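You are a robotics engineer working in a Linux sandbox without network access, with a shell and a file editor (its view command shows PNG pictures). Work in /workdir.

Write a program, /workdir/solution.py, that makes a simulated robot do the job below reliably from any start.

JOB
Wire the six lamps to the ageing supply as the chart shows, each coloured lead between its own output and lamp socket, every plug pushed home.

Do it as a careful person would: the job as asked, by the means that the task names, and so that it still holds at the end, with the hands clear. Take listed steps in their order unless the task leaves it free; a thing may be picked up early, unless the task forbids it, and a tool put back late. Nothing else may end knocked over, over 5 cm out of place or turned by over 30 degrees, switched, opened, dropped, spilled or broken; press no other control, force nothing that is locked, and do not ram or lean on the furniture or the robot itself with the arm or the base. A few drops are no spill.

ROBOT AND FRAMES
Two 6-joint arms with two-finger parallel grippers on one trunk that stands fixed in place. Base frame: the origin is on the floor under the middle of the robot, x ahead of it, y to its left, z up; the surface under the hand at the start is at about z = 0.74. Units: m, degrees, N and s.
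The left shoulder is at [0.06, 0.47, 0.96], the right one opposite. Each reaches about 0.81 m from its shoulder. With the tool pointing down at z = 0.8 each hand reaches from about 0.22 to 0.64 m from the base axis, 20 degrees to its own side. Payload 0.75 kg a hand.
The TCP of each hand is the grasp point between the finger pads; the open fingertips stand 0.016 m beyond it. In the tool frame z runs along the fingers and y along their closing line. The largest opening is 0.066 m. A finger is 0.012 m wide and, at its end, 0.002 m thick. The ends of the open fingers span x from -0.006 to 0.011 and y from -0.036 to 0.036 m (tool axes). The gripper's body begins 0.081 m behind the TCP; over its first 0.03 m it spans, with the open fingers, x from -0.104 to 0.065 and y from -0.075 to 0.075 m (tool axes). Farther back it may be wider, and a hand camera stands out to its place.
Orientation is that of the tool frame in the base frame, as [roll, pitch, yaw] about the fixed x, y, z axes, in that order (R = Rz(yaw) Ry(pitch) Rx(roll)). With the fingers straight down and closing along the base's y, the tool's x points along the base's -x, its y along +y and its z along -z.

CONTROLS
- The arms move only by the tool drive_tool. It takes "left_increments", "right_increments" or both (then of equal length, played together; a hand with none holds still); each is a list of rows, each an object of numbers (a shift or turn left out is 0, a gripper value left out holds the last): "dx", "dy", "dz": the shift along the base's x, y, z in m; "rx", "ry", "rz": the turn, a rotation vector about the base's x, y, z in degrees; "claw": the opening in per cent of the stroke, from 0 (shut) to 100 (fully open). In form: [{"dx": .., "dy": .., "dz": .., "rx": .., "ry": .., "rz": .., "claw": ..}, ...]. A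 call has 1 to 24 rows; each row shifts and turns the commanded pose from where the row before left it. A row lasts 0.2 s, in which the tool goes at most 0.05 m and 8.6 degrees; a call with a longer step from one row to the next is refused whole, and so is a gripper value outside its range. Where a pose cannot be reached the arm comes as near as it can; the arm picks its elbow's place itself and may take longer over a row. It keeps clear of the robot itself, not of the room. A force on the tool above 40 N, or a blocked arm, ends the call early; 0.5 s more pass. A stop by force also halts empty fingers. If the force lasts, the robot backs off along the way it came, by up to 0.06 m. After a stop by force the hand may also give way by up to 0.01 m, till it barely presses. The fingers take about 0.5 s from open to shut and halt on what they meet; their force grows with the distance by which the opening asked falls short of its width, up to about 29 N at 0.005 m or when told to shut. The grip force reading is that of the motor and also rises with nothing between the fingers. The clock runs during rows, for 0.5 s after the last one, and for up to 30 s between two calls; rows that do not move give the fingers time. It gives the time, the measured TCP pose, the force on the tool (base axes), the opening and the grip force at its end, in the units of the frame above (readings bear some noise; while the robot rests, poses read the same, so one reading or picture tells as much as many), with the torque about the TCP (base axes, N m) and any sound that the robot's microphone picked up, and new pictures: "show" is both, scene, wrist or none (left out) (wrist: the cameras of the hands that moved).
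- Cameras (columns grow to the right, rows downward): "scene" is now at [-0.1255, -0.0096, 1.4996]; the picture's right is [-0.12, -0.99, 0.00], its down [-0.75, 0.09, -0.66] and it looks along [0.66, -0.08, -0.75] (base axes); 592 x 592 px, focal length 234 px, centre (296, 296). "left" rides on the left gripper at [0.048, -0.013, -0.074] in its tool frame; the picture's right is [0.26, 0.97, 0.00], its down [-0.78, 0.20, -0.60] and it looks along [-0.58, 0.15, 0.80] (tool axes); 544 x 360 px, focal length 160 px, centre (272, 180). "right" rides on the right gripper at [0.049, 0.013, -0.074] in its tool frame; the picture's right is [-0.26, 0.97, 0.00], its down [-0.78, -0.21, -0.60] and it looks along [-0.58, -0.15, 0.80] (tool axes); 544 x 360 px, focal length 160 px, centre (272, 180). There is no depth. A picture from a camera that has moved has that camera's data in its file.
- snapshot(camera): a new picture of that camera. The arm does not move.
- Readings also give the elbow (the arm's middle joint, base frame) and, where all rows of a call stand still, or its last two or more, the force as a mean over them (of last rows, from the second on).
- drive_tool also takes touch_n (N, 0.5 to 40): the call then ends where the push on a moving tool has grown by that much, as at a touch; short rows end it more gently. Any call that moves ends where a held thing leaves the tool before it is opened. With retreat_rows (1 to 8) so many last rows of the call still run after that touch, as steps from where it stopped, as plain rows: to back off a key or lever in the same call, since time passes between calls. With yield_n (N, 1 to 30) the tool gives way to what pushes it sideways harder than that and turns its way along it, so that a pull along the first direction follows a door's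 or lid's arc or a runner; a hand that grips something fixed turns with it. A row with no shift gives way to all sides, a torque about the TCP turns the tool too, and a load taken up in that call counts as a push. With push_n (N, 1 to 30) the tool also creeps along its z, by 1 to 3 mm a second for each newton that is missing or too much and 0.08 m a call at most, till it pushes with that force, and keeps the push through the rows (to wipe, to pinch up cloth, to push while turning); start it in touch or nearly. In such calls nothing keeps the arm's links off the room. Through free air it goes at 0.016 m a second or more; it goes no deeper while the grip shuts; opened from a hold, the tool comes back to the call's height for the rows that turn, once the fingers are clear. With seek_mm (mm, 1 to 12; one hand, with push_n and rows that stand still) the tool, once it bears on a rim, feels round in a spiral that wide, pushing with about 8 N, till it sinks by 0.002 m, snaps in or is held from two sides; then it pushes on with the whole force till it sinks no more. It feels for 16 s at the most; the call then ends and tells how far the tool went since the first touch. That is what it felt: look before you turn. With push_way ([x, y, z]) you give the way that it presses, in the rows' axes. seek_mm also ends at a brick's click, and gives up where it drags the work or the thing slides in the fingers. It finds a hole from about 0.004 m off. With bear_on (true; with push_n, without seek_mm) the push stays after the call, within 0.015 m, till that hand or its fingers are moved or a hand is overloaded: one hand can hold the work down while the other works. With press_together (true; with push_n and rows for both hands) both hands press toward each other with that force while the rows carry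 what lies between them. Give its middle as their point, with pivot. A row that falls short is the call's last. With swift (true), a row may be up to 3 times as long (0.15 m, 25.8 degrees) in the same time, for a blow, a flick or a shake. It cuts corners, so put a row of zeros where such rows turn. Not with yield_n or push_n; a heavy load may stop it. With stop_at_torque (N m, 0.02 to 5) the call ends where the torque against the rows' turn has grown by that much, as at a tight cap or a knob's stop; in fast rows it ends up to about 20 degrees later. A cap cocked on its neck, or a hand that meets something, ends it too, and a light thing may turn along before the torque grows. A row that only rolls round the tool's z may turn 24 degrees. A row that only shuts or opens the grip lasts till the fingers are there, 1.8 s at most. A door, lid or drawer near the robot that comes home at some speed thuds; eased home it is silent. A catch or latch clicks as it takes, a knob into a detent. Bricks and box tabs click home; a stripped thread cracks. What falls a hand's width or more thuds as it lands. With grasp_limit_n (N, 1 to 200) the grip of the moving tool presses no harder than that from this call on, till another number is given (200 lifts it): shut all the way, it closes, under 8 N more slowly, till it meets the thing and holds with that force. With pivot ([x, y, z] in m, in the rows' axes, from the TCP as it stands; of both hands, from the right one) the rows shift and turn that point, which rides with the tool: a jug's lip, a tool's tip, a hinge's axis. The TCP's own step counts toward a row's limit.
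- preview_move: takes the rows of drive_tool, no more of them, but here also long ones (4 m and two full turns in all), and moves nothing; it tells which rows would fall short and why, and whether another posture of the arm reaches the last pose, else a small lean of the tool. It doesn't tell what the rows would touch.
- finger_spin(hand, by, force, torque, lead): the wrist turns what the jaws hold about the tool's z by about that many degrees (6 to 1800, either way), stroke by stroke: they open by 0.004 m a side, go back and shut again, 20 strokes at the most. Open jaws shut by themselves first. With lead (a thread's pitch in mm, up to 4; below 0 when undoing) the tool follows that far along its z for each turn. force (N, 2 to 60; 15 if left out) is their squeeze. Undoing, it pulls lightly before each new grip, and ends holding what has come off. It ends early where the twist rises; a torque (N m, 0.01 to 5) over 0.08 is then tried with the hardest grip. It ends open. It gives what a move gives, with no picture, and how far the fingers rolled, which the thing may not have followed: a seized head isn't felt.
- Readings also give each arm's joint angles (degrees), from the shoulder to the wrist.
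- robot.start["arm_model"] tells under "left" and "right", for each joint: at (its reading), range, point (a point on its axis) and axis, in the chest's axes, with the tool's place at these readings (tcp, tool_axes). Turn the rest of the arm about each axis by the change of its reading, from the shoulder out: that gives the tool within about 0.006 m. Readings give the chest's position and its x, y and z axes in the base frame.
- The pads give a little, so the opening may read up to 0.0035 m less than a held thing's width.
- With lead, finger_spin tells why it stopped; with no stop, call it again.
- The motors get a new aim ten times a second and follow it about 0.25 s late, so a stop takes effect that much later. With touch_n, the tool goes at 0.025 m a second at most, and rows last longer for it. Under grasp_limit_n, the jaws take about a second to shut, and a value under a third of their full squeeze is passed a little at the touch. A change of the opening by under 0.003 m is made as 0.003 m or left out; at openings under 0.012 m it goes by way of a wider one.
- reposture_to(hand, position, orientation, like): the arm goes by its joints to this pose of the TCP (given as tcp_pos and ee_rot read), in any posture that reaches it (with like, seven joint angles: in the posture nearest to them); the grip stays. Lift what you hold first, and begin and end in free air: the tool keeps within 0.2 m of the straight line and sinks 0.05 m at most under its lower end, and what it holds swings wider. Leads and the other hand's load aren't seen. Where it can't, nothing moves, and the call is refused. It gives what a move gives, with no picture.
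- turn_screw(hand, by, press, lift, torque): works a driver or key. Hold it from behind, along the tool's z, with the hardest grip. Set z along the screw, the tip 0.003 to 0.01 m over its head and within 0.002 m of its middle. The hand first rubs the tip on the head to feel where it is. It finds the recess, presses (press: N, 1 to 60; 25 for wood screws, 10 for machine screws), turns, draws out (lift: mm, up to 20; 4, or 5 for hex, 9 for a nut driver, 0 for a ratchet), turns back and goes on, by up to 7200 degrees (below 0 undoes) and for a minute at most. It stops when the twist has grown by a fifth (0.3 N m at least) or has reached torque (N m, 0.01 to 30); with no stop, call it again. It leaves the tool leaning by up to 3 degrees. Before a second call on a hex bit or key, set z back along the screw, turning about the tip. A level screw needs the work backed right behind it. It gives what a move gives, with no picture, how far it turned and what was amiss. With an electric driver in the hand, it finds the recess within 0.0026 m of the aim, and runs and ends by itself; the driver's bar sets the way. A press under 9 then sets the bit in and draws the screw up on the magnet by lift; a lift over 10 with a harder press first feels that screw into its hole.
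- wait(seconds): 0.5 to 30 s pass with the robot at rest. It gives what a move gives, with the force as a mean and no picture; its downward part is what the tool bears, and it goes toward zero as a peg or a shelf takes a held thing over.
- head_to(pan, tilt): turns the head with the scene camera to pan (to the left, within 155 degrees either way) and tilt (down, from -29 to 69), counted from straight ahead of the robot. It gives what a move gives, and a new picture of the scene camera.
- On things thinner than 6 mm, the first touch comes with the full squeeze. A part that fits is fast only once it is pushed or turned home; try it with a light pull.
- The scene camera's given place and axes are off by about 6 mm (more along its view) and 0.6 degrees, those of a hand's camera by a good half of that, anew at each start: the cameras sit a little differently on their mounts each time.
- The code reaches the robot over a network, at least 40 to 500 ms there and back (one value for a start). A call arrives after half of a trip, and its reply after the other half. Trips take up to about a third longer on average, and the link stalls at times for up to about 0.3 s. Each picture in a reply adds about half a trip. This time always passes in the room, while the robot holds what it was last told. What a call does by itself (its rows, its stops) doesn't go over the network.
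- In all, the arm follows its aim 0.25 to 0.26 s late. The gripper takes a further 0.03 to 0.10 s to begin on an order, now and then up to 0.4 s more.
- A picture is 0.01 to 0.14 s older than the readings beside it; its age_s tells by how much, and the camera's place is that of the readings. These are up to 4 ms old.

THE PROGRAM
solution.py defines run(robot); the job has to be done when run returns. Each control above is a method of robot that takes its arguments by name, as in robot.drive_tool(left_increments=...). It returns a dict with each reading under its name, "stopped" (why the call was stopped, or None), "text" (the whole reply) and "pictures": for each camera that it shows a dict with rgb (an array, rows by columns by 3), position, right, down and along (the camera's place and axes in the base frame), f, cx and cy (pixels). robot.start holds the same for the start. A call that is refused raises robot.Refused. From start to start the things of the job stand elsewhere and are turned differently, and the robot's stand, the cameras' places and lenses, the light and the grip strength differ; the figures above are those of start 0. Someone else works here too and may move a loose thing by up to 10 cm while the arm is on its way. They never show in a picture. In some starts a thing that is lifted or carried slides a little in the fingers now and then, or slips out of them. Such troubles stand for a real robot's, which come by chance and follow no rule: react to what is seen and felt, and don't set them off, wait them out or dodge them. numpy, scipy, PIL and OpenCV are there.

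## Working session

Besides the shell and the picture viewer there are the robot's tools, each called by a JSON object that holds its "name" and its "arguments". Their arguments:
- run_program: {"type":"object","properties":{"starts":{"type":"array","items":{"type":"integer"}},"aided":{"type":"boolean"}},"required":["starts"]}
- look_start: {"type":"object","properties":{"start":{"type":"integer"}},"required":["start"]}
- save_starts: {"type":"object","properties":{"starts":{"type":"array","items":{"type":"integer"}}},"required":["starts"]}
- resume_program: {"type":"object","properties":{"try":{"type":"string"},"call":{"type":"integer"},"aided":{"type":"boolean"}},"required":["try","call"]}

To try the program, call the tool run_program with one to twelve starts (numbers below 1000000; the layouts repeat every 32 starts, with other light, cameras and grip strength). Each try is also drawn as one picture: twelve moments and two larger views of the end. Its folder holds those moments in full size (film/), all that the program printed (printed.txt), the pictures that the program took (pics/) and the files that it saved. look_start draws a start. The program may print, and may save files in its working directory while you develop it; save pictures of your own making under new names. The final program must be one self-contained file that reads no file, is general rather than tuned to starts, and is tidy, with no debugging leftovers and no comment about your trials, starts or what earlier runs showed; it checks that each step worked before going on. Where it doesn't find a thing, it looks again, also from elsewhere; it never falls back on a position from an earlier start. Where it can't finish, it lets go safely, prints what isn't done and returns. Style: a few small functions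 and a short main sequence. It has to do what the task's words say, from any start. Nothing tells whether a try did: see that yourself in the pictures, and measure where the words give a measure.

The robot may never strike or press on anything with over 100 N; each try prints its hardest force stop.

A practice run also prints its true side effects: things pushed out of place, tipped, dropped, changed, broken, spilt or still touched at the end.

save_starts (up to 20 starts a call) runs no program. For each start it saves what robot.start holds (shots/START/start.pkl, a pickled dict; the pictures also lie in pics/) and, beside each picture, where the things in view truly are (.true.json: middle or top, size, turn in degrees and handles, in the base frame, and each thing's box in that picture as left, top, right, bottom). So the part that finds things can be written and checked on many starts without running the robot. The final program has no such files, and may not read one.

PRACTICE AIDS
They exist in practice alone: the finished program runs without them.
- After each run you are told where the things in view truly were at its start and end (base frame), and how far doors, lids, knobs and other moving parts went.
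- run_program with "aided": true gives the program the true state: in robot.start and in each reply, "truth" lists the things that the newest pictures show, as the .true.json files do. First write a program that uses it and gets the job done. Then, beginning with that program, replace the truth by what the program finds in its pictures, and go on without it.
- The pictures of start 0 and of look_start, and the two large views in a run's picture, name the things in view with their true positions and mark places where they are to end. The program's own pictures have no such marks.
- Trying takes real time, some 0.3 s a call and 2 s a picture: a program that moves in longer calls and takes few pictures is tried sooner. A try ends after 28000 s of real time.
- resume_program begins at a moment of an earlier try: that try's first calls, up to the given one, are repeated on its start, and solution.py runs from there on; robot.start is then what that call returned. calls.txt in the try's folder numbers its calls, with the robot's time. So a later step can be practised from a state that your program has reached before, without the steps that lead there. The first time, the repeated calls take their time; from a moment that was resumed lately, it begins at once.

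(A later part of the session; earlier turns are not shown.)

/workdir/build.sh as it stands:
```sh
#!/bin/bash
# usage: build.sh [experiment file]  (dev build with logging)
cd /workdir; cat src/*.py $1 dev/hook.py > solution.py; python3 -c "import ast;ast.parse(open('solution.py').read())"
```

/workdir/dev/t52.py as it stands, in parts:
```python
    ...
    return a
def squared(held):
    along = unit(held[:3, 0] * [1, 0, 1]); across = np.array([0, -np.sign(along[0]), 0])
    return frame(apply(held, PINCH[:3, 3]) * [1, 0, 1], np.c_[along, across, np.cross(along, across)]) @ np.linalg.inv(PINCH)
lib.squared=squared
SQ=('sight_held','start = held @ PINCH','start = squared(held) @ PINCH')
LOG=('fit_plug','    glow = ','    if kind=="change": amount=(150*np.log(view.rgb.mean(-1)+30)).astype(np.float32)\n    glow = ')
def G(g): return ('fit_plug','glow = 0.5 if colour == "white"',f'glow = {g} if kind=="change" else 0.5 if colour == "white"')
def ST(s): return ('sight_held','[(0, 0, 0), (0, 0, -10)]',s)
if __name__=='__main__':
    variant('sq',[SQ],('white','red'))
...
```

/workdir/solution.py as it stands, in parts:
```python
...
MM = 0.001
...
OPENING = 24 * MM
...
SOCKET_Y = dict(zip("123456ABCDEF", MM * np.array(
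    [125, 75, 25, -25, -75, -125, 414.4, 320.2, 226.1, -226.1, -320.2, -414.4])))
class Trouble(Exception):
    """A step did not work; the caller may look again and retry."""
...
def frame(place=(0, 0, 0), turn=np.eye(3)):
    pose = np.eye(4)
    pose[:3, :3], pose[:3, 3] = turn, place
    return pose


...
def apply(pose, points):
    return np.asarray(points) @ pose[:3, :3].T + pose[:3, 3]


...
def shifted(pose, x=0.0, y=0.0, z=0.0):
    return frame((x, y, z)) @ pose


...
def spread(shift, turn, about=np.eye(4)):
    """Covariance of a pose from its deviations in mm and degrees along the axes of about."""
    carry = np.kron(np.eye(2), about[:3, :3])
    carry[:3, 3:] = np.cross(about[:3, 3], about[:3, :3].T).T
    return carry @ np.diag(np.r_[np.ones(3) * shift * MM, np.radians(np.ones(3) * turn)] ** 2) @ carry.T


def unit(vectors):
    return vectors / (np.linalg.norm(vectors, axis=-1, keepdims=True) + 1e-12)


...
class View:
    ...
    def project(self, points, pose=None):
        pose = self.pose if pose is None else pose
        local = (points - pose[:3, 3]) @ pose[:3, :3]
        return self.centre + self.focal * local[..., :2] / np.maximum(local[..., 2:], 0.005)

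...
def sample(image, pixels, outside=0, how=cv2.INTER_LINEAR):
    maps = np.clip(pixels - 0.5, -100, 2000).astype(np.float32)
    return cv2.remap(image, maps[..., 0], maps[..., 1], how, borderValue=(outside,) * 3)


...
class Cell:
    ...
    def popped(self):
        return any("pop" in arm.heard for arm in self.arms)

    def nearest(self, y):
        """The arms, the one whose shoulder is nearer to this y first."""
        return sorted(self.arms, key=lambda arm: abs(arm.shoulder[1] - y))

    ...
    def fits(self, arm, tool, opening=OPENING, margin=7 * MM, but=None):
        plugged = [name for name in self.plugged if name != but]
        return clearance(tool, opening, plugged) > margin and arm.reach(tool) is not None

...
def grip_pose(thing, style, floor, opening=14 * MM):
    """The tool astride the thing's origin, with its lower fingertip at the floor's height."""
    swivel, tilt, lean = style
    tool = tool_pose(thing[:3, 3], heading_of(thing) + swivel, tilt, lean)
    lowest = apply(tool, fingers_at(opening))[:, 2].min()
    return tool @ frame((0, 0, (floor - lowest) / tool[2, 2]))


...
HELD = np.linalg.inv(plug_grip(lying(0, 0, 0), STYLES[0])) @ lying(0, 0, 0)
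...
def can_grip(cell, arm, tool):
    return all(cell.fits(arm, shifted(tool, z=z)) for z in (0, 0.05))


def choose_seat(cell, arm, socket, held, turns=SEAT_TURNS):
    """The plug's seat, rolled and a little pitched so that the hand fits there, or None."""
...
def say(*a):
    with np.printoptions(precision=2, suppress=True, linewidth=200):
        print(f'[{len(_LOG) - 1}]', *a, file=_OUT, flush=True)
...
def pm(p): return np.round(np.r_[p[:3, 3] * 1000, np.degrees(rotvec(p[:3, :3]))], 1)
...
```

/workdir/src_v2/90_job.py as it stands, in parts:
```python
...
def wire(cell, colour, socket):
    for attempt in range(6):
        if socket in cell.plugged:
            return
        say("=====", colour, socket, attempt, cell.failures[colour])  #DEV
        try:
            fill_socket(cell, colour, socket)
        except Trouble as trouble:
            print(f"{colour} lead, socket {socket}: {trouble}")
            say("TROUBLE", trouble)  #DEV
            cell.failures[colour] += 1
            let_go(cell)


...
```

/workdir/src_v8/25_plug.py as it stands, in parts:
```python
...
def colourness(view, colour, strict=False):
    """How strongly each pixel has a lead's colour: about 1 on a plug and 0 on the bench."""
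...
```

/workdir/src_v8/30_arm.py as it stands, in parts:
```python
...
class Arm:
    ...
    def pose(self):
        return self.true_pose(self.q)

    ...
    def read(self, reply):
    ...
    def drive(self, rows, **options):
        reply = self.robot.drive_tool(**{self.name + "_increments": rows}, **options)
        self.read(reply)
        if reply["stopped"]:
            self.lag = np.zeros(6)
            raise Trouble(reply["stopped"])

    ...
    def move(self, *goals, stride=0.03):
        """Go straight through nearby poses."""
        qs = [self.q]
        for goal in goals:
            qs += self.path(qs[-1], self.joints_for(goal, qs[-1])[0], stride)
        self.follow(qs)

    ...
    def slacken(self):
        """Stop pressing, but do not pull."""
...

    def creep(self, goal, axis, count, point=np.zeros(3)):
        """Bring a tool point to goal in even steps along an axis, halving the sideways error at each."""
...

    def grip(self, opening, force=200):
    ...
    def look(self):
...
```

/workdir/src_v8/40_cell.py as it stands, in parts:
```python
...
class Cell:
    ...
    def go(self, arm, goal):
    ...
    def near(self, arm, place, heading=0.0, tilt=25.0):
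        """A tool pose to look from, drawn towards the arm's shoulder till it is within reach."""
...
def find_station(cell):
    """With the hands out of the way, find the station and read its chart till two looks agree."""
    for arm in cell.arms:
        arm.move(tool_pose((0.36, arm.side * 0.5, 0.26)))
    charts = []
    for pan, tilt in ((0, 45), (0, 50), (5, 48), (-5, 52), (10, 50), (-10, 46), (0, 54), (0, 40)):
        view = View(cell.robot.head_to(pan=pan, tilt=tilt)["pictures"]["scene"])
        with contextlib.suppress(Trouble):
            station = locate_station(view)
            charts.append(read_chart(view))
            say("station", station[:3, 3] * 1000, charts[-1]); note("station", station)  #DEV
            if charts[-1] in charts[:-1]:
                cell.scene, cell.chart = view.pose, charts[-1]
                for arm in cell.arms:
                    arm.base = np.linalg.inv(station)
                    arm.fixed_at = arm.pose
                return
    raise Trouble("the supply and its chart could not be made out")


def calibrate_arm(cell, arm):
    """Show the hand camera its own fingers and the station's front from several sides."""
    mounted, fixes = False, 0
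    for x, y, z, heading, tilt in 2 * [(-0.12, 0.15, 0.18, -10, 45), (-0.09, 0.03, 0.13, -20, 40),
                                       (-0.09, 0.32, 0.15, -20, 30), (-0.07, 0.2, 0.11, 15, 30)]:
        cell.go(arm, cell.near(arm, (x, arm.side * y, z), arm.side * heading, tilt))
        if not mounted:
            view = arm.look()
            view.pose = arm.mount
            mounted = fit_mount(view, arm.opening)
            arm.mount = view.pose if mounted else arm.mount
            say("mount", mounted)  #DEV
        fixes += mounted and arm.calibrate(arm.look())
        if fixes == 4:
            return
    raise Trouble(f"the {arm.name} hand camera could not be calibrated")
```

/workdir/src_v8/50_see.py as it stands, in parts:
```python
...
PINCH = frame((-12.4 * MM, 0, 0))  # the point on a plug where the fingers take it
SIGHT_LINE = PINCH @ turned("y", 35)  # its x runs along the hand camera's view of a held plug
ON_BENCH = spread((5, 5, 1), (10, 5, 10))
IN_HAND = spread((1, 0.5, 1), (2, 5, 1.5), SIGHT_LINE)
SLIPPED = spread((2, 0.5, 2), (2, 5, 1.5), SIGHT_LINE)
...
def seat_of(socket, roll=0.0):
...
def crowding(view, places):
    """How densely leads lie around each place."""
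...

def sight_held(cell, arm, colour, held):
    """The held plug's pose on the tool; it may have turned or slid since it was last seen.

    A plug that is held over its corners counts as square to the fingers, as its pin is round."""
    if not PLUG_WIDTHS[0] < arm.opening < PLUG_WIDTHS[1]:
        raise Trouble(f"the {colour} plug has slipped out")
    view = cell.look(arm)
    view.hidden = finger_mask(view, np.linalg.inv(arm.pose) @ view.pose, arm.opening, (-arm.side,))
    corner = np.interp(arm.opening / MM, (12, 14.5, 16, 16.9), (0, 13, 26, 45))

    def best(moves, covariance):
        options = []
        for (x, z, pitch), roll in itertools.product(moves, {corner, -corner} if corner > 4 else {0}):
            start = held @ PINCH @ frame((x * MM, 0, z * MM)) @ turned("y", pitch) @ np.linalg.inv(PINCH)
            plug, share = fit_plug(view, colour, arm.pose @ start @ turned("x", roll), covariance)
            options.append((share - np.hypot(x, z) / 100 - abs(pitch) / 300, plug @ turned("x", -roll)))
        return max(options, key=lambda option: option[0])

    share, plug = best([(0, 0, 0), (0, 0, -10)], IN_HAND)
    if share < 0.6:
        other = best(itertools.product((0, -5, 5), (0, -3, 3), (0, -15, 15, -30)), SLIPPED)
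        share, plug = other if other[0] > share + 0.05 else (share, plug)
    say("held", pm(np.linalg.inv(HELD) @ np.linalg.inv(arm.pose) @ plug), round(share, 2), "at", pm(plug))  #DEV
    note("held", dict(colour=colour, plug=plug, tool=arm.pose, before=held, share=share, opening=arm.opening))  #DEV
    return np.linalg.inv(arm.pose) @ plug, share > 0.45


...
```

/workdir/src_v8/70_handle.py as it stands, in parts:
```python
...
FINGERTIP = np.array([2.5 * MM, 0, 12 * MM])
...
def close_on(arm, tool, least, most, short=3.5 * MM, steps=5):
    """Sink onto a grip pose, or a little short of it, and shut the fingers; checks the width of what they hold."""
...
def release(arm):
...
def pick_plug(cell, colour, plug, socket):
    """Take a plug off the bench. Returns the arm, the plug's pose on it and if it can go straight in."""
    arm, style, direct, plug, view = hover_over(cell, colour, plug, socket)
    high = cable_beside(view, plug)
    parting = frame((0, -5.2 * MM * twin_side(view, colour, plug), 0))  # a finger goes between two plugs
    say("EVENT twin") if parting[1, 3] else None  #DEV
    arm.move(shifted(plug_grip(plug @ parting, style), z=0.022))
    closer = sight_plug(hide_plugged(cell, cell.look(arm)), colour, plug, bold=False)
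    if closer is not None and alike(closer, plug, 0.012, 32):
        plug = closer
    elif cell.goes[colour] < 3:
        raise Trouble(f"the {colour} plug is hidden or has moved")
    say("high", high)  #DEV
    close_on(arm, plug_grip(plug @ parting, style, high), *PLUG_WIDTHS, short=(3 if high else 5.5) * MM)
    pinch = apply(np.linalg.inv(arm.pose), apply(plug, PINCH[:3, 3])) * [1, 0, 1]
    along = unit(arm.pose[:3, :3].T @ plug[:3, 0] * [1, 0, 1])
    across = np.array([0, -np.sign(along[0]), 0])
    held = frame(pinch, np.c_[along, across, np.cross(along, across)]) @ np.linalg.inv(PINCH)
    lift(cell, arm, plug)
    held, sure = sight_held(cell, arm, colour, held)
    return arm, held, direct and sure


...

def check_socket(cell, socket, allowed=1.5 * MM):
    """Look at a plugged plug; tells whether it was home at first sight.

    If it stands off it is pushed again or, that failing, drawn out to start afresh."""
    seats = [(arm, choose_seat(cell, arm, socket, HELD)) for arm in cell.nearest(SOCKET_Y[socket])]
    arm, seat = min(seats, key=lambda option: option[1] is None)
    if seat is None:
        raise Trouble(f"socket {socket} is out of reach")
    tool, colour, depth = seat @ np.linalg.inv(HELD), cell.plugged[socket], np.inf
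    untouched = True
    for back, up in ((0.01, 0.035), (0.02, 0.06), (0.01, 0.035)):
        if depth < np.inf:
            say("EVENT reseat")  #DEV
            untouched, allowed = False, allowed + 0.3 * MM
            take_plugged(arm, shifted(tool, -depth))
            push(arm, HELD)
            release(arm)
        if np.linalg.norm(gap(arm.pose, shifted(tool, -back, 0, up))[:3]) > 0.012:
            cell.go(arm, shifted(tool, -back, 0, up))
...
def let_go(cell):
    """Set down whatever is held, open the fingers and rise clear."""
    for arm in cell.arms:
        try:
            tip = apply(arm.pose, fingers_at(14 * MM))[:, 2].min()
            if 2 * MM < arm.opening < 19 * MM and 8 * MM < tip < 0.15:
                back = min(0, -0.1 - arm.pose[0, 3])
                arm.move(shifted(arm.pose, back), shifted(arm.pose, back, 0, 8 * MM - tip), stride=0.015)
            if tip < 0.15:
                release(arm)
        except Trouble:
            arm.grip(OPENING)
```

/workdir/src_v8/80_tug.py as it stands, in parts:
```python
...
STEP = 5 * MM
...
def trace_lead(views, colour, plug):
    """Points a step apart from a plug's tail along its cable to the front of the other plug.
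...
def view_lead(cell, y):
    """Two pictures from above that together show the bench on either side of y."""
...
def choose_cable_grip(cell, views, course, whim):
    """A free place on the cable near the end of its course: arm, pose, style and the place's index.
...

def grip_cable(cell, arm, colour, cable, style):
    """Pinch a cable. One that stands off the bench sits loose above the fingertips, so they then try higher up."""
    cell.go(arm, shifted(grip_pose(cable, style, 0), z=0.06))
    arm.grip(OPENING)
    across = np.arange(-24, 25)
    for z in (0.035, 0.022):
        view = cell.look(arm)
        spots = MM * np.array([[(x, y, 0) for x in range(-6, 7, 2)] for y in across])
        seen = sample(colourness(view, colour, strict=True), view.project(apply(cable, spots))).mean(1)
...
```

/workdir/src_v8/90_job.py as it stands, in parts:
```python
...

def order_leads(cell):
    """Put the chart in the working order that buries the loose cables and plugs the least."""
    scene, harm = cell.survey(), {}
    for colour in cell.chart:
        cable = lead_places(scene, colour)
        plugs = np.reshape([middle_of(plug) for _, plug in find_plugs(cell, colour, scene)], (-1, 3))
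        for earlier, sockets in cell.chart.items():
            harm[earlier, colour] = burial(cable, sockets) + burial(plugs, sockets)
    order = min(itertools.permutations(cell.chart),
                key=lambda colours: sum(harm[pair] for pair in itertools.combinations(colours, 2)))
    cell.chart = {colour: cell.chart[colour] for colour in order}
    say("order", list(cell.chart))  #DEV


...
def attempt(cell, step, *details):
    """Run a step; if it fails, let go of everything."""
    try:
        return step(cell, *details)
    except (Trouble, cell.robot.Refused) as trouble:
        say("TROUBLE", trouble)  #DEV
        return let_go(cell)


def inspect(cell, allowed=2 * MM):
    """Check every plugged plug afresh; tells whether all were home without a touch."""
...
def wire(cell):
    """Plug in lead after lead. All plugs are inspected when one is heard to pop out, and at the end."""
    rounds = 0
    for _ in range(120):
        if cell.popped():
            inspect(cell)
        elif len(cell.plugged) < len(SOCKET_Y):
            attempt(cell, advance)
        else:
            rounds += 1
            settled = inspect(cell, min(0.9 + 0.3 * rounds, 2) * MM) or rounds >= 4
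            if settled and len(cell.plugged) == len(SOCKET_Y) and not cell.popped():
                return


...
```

View /tmp/a.png

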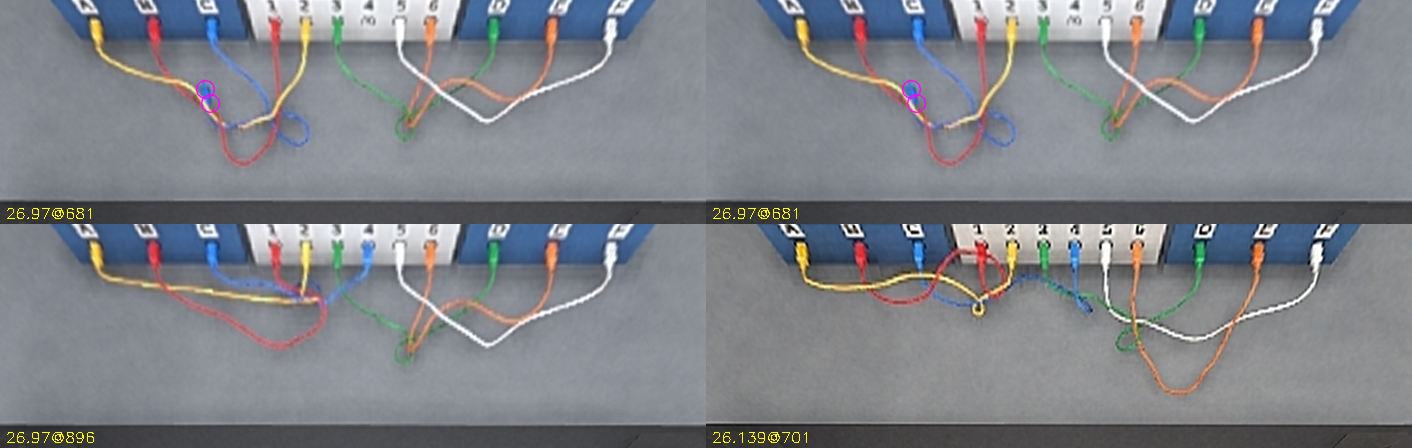

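View /tmp/b.png

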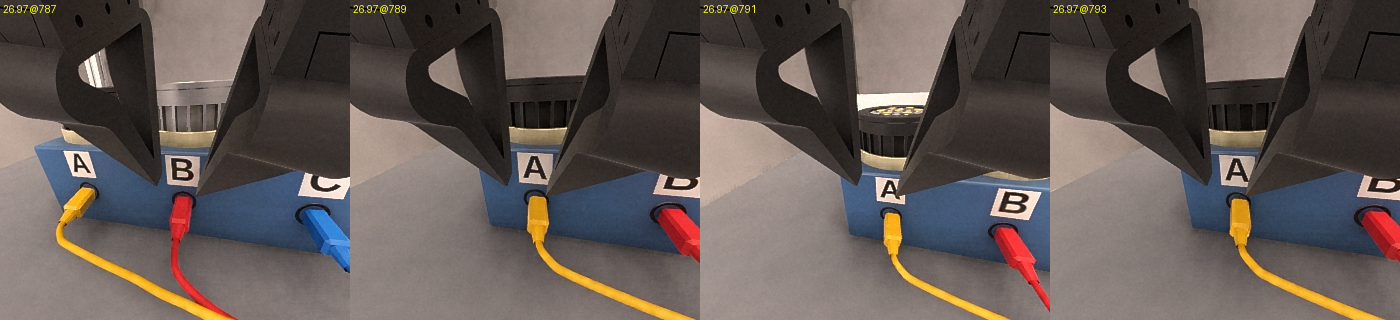

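```bash
cd /workdir && python3 - <<'E'
import re
def sub(f,a,b):
    s=open(f).read(); assert s.count(a)==1,(f,a,s.count(a)); open(f,'w').write(s.replace(a,b))
f='src/50_see.py'
sub(f,'IN_HAND = spread((1, 0.5, 1), (2, 5, 1.5), SIGHT_LINE)','IN_HAND = spread((1, 0.4, 0.6), (1, 2.5, 1), SIGHT_LINE)')
sub(f,'''def sight_held(''','''def squared(held):
    """A plug's pose on the tool once the pads have centred it and set it square."""
    along = unit(held[:3, 0] * [1, 0, 1])
    across = np.array([0, -np.sign(along[0]), 0])
    pinch = frame((held @ PINCH)[:3, 3] * [1, 0, 1], np.c_[along, across, np.cross(along, across)])
    return pinch @ np.linalg.inv(PINCH)


def sight_held(''')
sub(f,'start = held @ PINCH @ frame','start = squared(held) @ PINCH @ frame')
f='src/70_handle.py'
sub(f,'''    pinch = apply(np.linalg.inv(arm.pose), apply(plug, PINCH[:3, 3])) * [1, 0, 1]
    along = unit(arm.pose[:3, :3].T @ plug[:3, 0] * [1, 0, 1])
    across = np.array([0, -np.sign(along[0]), 0])
    held = frame(pinch, np.c_[along, across, np.cross(along, across)]) @ np.linalg.inv(PINCH)
''','''    held = np.linalg.inv(arm.pose) @ plug
''')
sub(f,'''        except Trouble:
            arm.grip(OPENING)''','''        except Trouble:
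            with contextlib.suppress(Trouble):
                release(arm)''')
f='src/30_arm.py'
sub(f,'''        reply = self.robot.drive_tool(**{self.name + "_increments": rows}, **options)
''','''        try:
            reply = self.robot.drive_tool(**{self.name + "_increments": rows}, **options)
        except self.robot.Refused as refusal:
            raise Trouble(f"the {self.name} arm refused a move: {refusal}") from None
''')
f='src/40_cell.py'
sub(f,'''        cell.go(arm, cell.near(arm, (x, arm.side * y, z), arm.side * heading, tilt))
        if not mounted:''','''        with contextlib.suppress(Trouble):
            cell.go(arm, cell.near(arm, (x, arm.side * y, z), arm.side * heading, tilt))
        if not mounted:''')
f='src/90_job.py'
sub(f,'except (Trouble, cell.robot.Refused) as trouble:\n        say("TROUBLE", trouble)  #DEV\n','except Trouble as trouble:\n        print("Retrying:", trouble)\n        say("TROUBLE", trouble)  #DEV\n')
sub(f,'        order_leads(cell)\n','        attempt(cell, order_leads)\n')
E
cat > final.sh <<'E'
#!/bin/bash
# tidy build: no logging
cd /workdir; cat src/*.py | grep -v '#DEV' > solution.py; python3 -c "import ast;ast.parse(open('solution.py').read())"
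E
chmod +x final.sh; ./final.sh; wc solution.py; awk 'length>120{print FILENAME":"NR": "length}' solution.py; python3 - <<'E'
import ast,re
s=open('/workdir/solution.py').read(); t=ast.parse(s)
names=[n.name for n in ast.walk(t) if isinstance(n,(ast.FunctionDef,ast.ClassDef))]+[x.id for n in t.body if isinstance(n,ast.Assign) for x in n.targets if isinstance(x,ast.Name)]
print('unused',[n for n in names if len(re.findall(r'\b'+n+r'\b',s))<2])
for n in ast.walk(t):
    if isinstance(n,ast.FunctionDef):
        st={x.id for x in ast.walk(n) if isinstance(x,ast.Name) and isinstance(x.ctx,ast.Store)}|{a.arg for a in n.args.args}; ld={x.id for x in ast.walk(n) if isinstance(x,ast.Name) and isinstance(x.ctx,ast.Load)}
        if st-ld-{'_','self'}: print(n.name,st-ld-{'_','self'})
        if n.end_lineno-n.lineno>26: print('long',n.name,n.end_lineno-n.lineno)
print(len([n for n in ast.walk(t) if isinstance(n,ast.FunctionDef)]))
for i,l in enumerate(s.split('\n'),1):
    if len(l)>120: print(i,l)
print(re.findall(r'\n{4,}|[^\n]\n{1,2}# ----',s))
E
```

```text
 1598  9955 76889 solution.py
solution.py:289: 127
solution.py:436: 121
solution.py:918: 124
solution.py:1434: 124
unused []
long front_edges 27
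long check_socket 30
long grip_cable 27
143
289     MM * np.array([(x, u * a, v * b) for x, half, cut in ((0, 4.65, 1.2), (-1.75, 6.4, 2), (-25.4, 6.4, 2), (-27.2, 4.65, 1.2))
436         template = cv2.GaussianBlur(np.pad(template, (((34 - high) // 2,) * 2, ((36 - size[0]) // 2,) * 2)), (0, 0), 1.8)
918     spots = MM * np.array([[(end * x - 13.6, y, -2) for x in range(17, 44, 2) for y in range(-6, 7, 2)] for end in (-1, 1)])
1434     goals = np.array([(x, course[k, 1] + y, 0) for x in np.arange(-0.22, -0.05, 0.02) for y in np.arange(-0.2, 0.21, 0.02)])
['}\n\n# ----']
```

```bash
cd /workdir && python3 - <<'E'
import re
def sub(f,a,b):
    s=open(f).read(); assert s.count(a)==1,(f,a,s.count(a)); open(f,'w').write(s.replace(a,b))
sub('src/25_plug.py','''    MM * np.array([(x, u * a, v * b) for x, half, cut in ((0, 4.65, 1.2), (-1.75, 6.4, 2), (-25.4, 6.4, 2), (-27.2, 4.65, 1.2))
''','''    MM * np.array([(x, u * a, v * b)
                   for x, half, cut in ((0, 4.65, 1.2), (-1.75, 6.4, 2), (-25.4, 6.4, 2), (-27.2, 4.65, 1.2))
''')
sub('src/27_chart.py','''        template = cv2.GaussianBlur(np.pad(template, (((34 - high) // 2,) * 2, ((36 - size[0]) // 2,) * 2)), (0, 0), 1.8)
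''','''        template = np.pad(template, (((34 - high) // 2,) * 2, ((36 - size[0]) // 2,) * 2))
        template = cv2.GaussianBlur(template, (0, 0), 1.8)
''')
sub('src/50_see.py','''    spots = MM * np.array([[(end * x - 13.6, y, -2) for x in range(17, 44, 2) for y in range(-6, 7, 2)] for end in (-1, 1)])
''','''    spots = MM * np.array([[(end * x - 13.6, y, -2) for x in range(17, 44, 2) for y in range(-6, 7, 2)]
                           for end in (-1, 1)])
''')
f='src/80_tug.py'
s=open(f).read()
a=s.index('def grip_cable')
s=s[:a]+'''def hover_over_cable(cell, arm, colour, cable, style):
    """Lower the open fingers towards a cable, centring them on it. Returns the cable's pose."""
    cell.go(arm, shifted(grip_pose(cable, style, 0), z=0.06))
    arm.grip(OPENING)
    across = np.arange(-24, 25)
    spots = MM * np.array([[(x, y, 0) for x in range(-6, 7, 2)] for y in across])
    for z in (0.035, 0.022):
        view = cell.look(arm)
        seen = sample(colourness(view, colour, strict=True), view.project(apply(cable, spots))).mean(1)
        seen = gaussian_filter1d(seen, 1.5) * np.exp(-(across / 30) ** 2)
        say("cable", across[seen.argmax()], seen.max())  #DEV
        if seen.max() < 0.08:
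            raise Trouble(f"the {colour} cable is not there")
        cable = cable @ frame((0, across[seen.argmax()] * MM, 0))
        tool = grip_pose(cable, style, 0)
        if not cell.fits(arm, tool, margin=2 * MM):
            raise Trouble("there is no room to grip the cable")
        arm.move(shifted(tool, z=z))
    return cable


def pinch_cable(arm, colour, cable, style):
    """Pinch a cable. One that stands off the bench sits loose above the fingertips, so they then try higher up."""
    arm.creep(apply(grip_pose(cable, style, 2 * MM, OPENING), FINGERTIP), 2, 4, FINGERTIP)
    arm.slacken()
    arm.grip(11 * MM)
    close_on(arm, grip_pose(cable, style, 0.5 * MM, 5 * MM), -MM, 9.5 * MM, short=6 * MM, steps=2)
    for _ in range(3):
        if arm.opening < MM:
            arm.grip(16 * MM)
            arm.move(shifted(arm.pose, z=7 * MM))
            arm.grip(0)
            say("higher", arm.opening)  #DEV
    if arm.opening < MM:
        raise Trouble(f"the fingers missed the {colour} cable")


def choose_pull(cell, arm, course, k, socket, anchored, scene):
    """The shift of the held place k on a course that draws the plug at its end into the open."""
    goals = np.array([(x, course[k, 1] + y, 0) for x in np.arange(-0.22, -0.05, 0.02)
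                      for y in np.arange(-0.2, 0.21, 0.02)])
    end, shifts = course[-1] * [1, 1, 0], goals - course[k] * [1, 1, 0]
    pull = np.linalg.norm(end - goals, axis=1) - STEP * (len(course) - k)  # below 0 while the cable is slack
    drawn = end + unit(goals - end) * np.maximum(pull, 0)[:, None]
    cost = (np.maximum(np.abs(drawn[:, 0] + 0.14), 0.03) + 0.05 * np.abs(drawn[:, 1] - SOCKET_Y[socket])
            + 0.5 * crowding(scene, drawn) + 0.4 * np.linalg.norm(shifts, axis=1)
            + np.interp(pull, (-0.3, 0, 0.055), (0.6, 0.275, 0)))
    if anchored:
        cost += 10 * (np.linalg.norm(goals - course[0], axis=1) > STEP * k - 0.02)
    return next((shift for shift in shifts[np.argsort(cost)] if can_grip(cell, arm, shifted(arm.pose, *shift))),
                np.zeros(3))


def tug(cell, colour, plug, socket, scene):
    """Draw a plug that cannot be gripped into the open by its cable. It need not show if the other is plugged."""
    anchor = cell.anchor(colour)
    known = seat_of(anchor) if anchor else plug
    views = view_lead(cell, np.mean([apply(pose, (-0.1, 0, 0))[1] for pose in (known, plug) if pose is not None]))
    course = trace_lead(views, colour, known)
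    if not anchor:
        course = np.vstack([course[::-1], apply(plug, [(-k * STEP, 0, 0) for k in range(5, -1, -1)])])
    arm, cable, style, k = choose_cable_grip(cell, views, course, cell.goes[colour] / 3)
    say("tug", arm.name, pm(cable), style, k, len(course), course[-1] * 1000)  #DEV
    pinch_cable(arm, colour, hover_over_cable(cell, arm, colour, cable, style), style)
    start, shift = arm.pose, choose_pull(cell, arm, course, k, socket, bool(anchor), scene)
    say("tug by", shift * 1000)  #DEV
    arm.grip(0, force=2.5)  # the cable slides rather than unplug anything
    say("clutch", arm.opening)  #DEV
    rise = max(0.036 - start[2, 3], 0)
    arm.move(shifted(start, *(0.015 * unit(shift))[:2], rise), shifted(start, *shift[:2], rise),
             shifted(start, *shift[:2], 0.02 - start[2, 3]), stride=0.02)
    say("tugged", arm.opening)  #DEV
    release(arm)
'''
open(f,'w').write(s)
f='src/70_handle.py'
sub(f,'''def check_socket(cell, socket, allowed=1.5 * MM):
    """Look at a plugged plug; tells whether it was home at first sight.

    If it stands off it is pushed again or, that failing, drawn out to start afresh."""
    seats = [(arm, choose_seat(cell, arm, socket, HELD)) for arm in cell.nearest(SOCKET_Y[socket])]
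    arm, seat = min(seats, key=lambda option: option[1] is None)
    if seat is None:
        raise Trouble(f"socket {socket} is out of reach")
    tool, colour, depth = seat @ np.linalg.inv(HELD), cell.plugged[socket], np.inf
    untouched = True
''','''def arm_for(cell, socket):
    """The nearer arm that can hold a plug in this socket, and that plug's seat."""
    for arm in cell.nearest(SOCKET_Y[socket]):
        seat = choose_seat(cell, arm, socket, HELD)
        if seat is not None:
            return arm, seat
    raise Trouble(f"socket {socket} is out of reach")


def check_socket(cell, socket, allowed=1.5 * MM):
    """Look at a plugged plug; tells whether it was home at first sight.

    If it stands off it is pushed again or, that failing, drawn out to start afresh."""
    arm, seat = arm_for(cell, socket)
    tool, colour, depth, untouched = seat @ np.linalg.inv(HELD), cell.plugged[socket], np.inf, True
''')
sub('src/90_job.py','''        if cell.popped():
            inspect(cell)
''','''        if cell.popped():
            print("A plug was heard to come out; checking them all.")
            inspect(cell)
''')
s=open('src/30_arm.py').read(); open('src/30_arm.py','w').write('\n'+s)
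E
./final.sh; awk 'length>120{print FILENAME":"NR": "length}' solution.py; grep -n -B3 "^# -----" solution.py | grep -c '^[0-9]*-$'; grep -c "^# -----" solution.py; grep -n "#" solution.py | grep -v "# -----" | cut -c1-150; tail -130 solution.py; sed -n '200,204p' runs/026_start97/calls.txt | cut -c1-400; ls runs/026_start97
```

```text
28
14
287:PLUG_WIDTHS = (10 * MM, 18.5 * MM)  # openings that can mean a held plug
288:PLUG_PARTS = [  # body and cone; the pin starts at the origin and runs along x
294:PLUG_PROBES = np.array(  # along the plug, across the line of sight (mm), weight
384:    glow = 0.5 if colour == "white" else 0.25  # pixels by which blur widens a bright thing
407:CHART_ROWS = 90 + 37 * np.arange(6)  # middles of the rows, in mm below the top of the template
534:FIXTURES = MM * np.array(  # supply, racks, lamps and what stands behind them
537:DECK_EDGE = (0.193, 0.826)  # x and z, in the base frame, that keep the hand off the robot's own deck
558:STIFFNESS = np.array([60, 290, 250, 35, 110, 30])  # N m per radian
559:FRICTION = np.radians([0.11, 0.62, 0.34, 0.26, 0.28, 0.25])  # by how much a joint trails its aim
783:        self.plugged, self.home = {}, set()  # the colour in each socket; where the plug was seen to be home
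872:PINCH = frame((-12.4 * MM, 0, 0))  # the point on a plug where the fingers take it
873:SIGHT_LINE = PINCH @ turned("y", 35)  # its x runs along the hand camera's view of a held plug
1189:    parting = frame((0, -5.2 * MM * twin_side(view, colour, plug), 0))  # a finger goes between two plugs
1443:    pull = np.linalg.norm(end - goals, axis=1) - STEP * (len(course) - k)  # below 0 while the cable is slack
1465:    arm.grip(0, force=2.5)  # the cable slides rather than unplug anything
1550:    if cell.goes[colour] % 7 == 0:  # the plug may be hanging at its socket


def next_lead(cell, scene):
    """The next lead in order. One that could be swept off the bench is made fast first; a stubborn one waits."""
    def rank(colour):
        brink = 0 if cell.anchor(colour) else np.sum(lead_places(scene, colour)[:, 0] < -0.26) > 15
        return cell.goes[colour] // 8, not brink

    return min((colour for colour, sockets in cell.chart.items() if set(sockets) - set(cell.plugged)), key=rank)


def overhung(plug, socket):
    """Whether the cable from this socket would come down over the plug."""
    return socket.isalpha() and middle_of(plug)[0] > -0.2 and -0.15 < beyond(middle_of(plug), socket) < 0.05


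def easiest_first(cell, found, socket):
    """Order loose plugs by how well they can be taken; the one that is left should lie well in the open."""
    def cost(find):
        score, plug = find
        grip, x = choose_grip(cell, plug, socket), middle_of(plug)[0]
        return ((20 if grip is None else grip[0]) + 15 * max(0.95 - score, 0) - 8 * overhung(plug, socket)
                - 80 * x - 200 * max(-0.22 - x, 0))

    return [plug for _, plug in sorted(found, key=cost)]


def carry(cell, colour, plug, socket, scene):
    """Take a plug to its socket, or to a spot from which that can be done."""
    arm, held, direct = pick_plug(cell, colour, plug, socket)
    if direct:
        held = plug_in(cell, arm, colour, held, socket)
    if socket in cell.plugged:
        cell.failures[colour] = 0
        check_socket(cell, socket)
    else:
        cell.failures[colour] = cell.goes[colour] // 4 % 2
        lay_down(cell, arm, colour, held, socket, scene)


def set_aside(cell, colour, plugs, scene):
    """Lay the foremost of these plugs outward of its lamp."""
    output = cell.chart[colour][0]
    arm, held, _ = pick_plug(cell, colour, min(plugs, key=lambda plug: middle_of(plug)[0]), output)
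    lay_down(cell, arm, colour, held, output, scene, aside=True)


def advance(cell):
    """One go at getting another plug into its socket, or at least nearer to that.

    A lead's lamp end goes first, which draws the lead to its own side."""
    scene = hide_plugged(cell, cell.survey())
    colour = next_lead(cell, scene)
    output, lamp = cell.chart[colour]
    socket, failures = output if lamp in cell.plugged else lamp, cell.failures[colour]
    cell.goes[colour] += 1
    cell.failures[colour] += 1
    found = find_plugs(cell, colour, scene)
    if cell.goes[colour] % 7 == 0:  # the plug may be hanging at its socket
        cell.plugged[socket] = colour
        return check_socket(cell, socket)
    if not cell.anchor(colour) and (not found or failures % 6 == 5):
        found = sweep(cell, colour)
    plugs = easiest_first(cell, found, socket)
    turn = failures % (len(plugs) + 1)
    if cell.goes[colour] == 1 and sum(overhung(plug, socket) for plug in plugs) == 2:
        set_aside(cell, colour, plugs, scene)
        cell.failures[colour] = 0
    elif turn == len(plugs) or choose_grip(cell, plugs[turn], socket) is None:
        tug(cell, colour, plugs[turn % len(plugs)] if plugs else None, socket, scene)
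        cell.failures[colour] = 0
    else:
        carry(cell, colour, plugs[turn], socket, scene)


def attempt(cell, step, *details):
    """Run a step; if it fails, let go of everything."""
    try:
        return step(cell, *details)
    except Trouble as trouble:
        print("Retrying:", trouble)
        return let_go(cell)


def inspect(cell, allowed=2 * MM):
    """Check every plugged plug afresh; tells whether all were home without a touch."""
    for arm in cell.arms:
        arm.heard = ""
    cell.home = set()
    checks = [attempt(cell, check_socket, socket, allowed) for socket in sorted(cell.plugged, key=SOCKET_Y.get)]
    return all(checks)


def wire(cell):
    """Plug in lead after lead. All plugs are inspected when one is heard to pop out, and at the end."""
    rounds = 0
    for _ in range(120):
        if cell.popped():
            print("A plug was heard to come out; checking them all.")
            inspect(cell)
        elif len(cell.plugged) < len(SOCKET_Y):
            attempt(cell, advance)
        else:
            rounds += 1
            settled = inspect(cell, min(0.9 + 0.3 * rounds, 2) * MM) or rounds >= 4
            if settled and len(cell.plugged) == len(SOCKET_Y) and not cell.popped():
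                return


def report(cell):
    undone = [socket for socket in SOCKET_Y if socket not in cell.home]
    for socket in undone:
        state = "its plug was not seen to be home" if socket in cell.plugged else "it has no plug"
        print(f"Not done: socket {socket}, {state}.")
    if not undone:
        print("All six leads are wired as the chart shows:", cell.chart)


def run(robot):
    cell = Cell(robot)
    try:
        find_station(cell)
        for arm in cell.arms:
            calibrate_arm(cell, arm)
        attempt(cell, order_leads)
        wire(cell)
    except (Trouble, robot.Refused) as trouble:
        print("Stopped:", trouble)
    attempt(cell, Cell.park)
    report(cell)
200 295.2 s drive_tool
201 296.2 s drive_tool
202 297.3 s drive_tool
203 298.9 s drive_tool
204 300.9 s drive_tool
calls.txt
dev.txt
film
film.png
log.pkl
pics
printed.txt
solution.py
```

```bash
cd /workdir && ./build.sh && cp -r src src_v9
```

```text
(no output)
```

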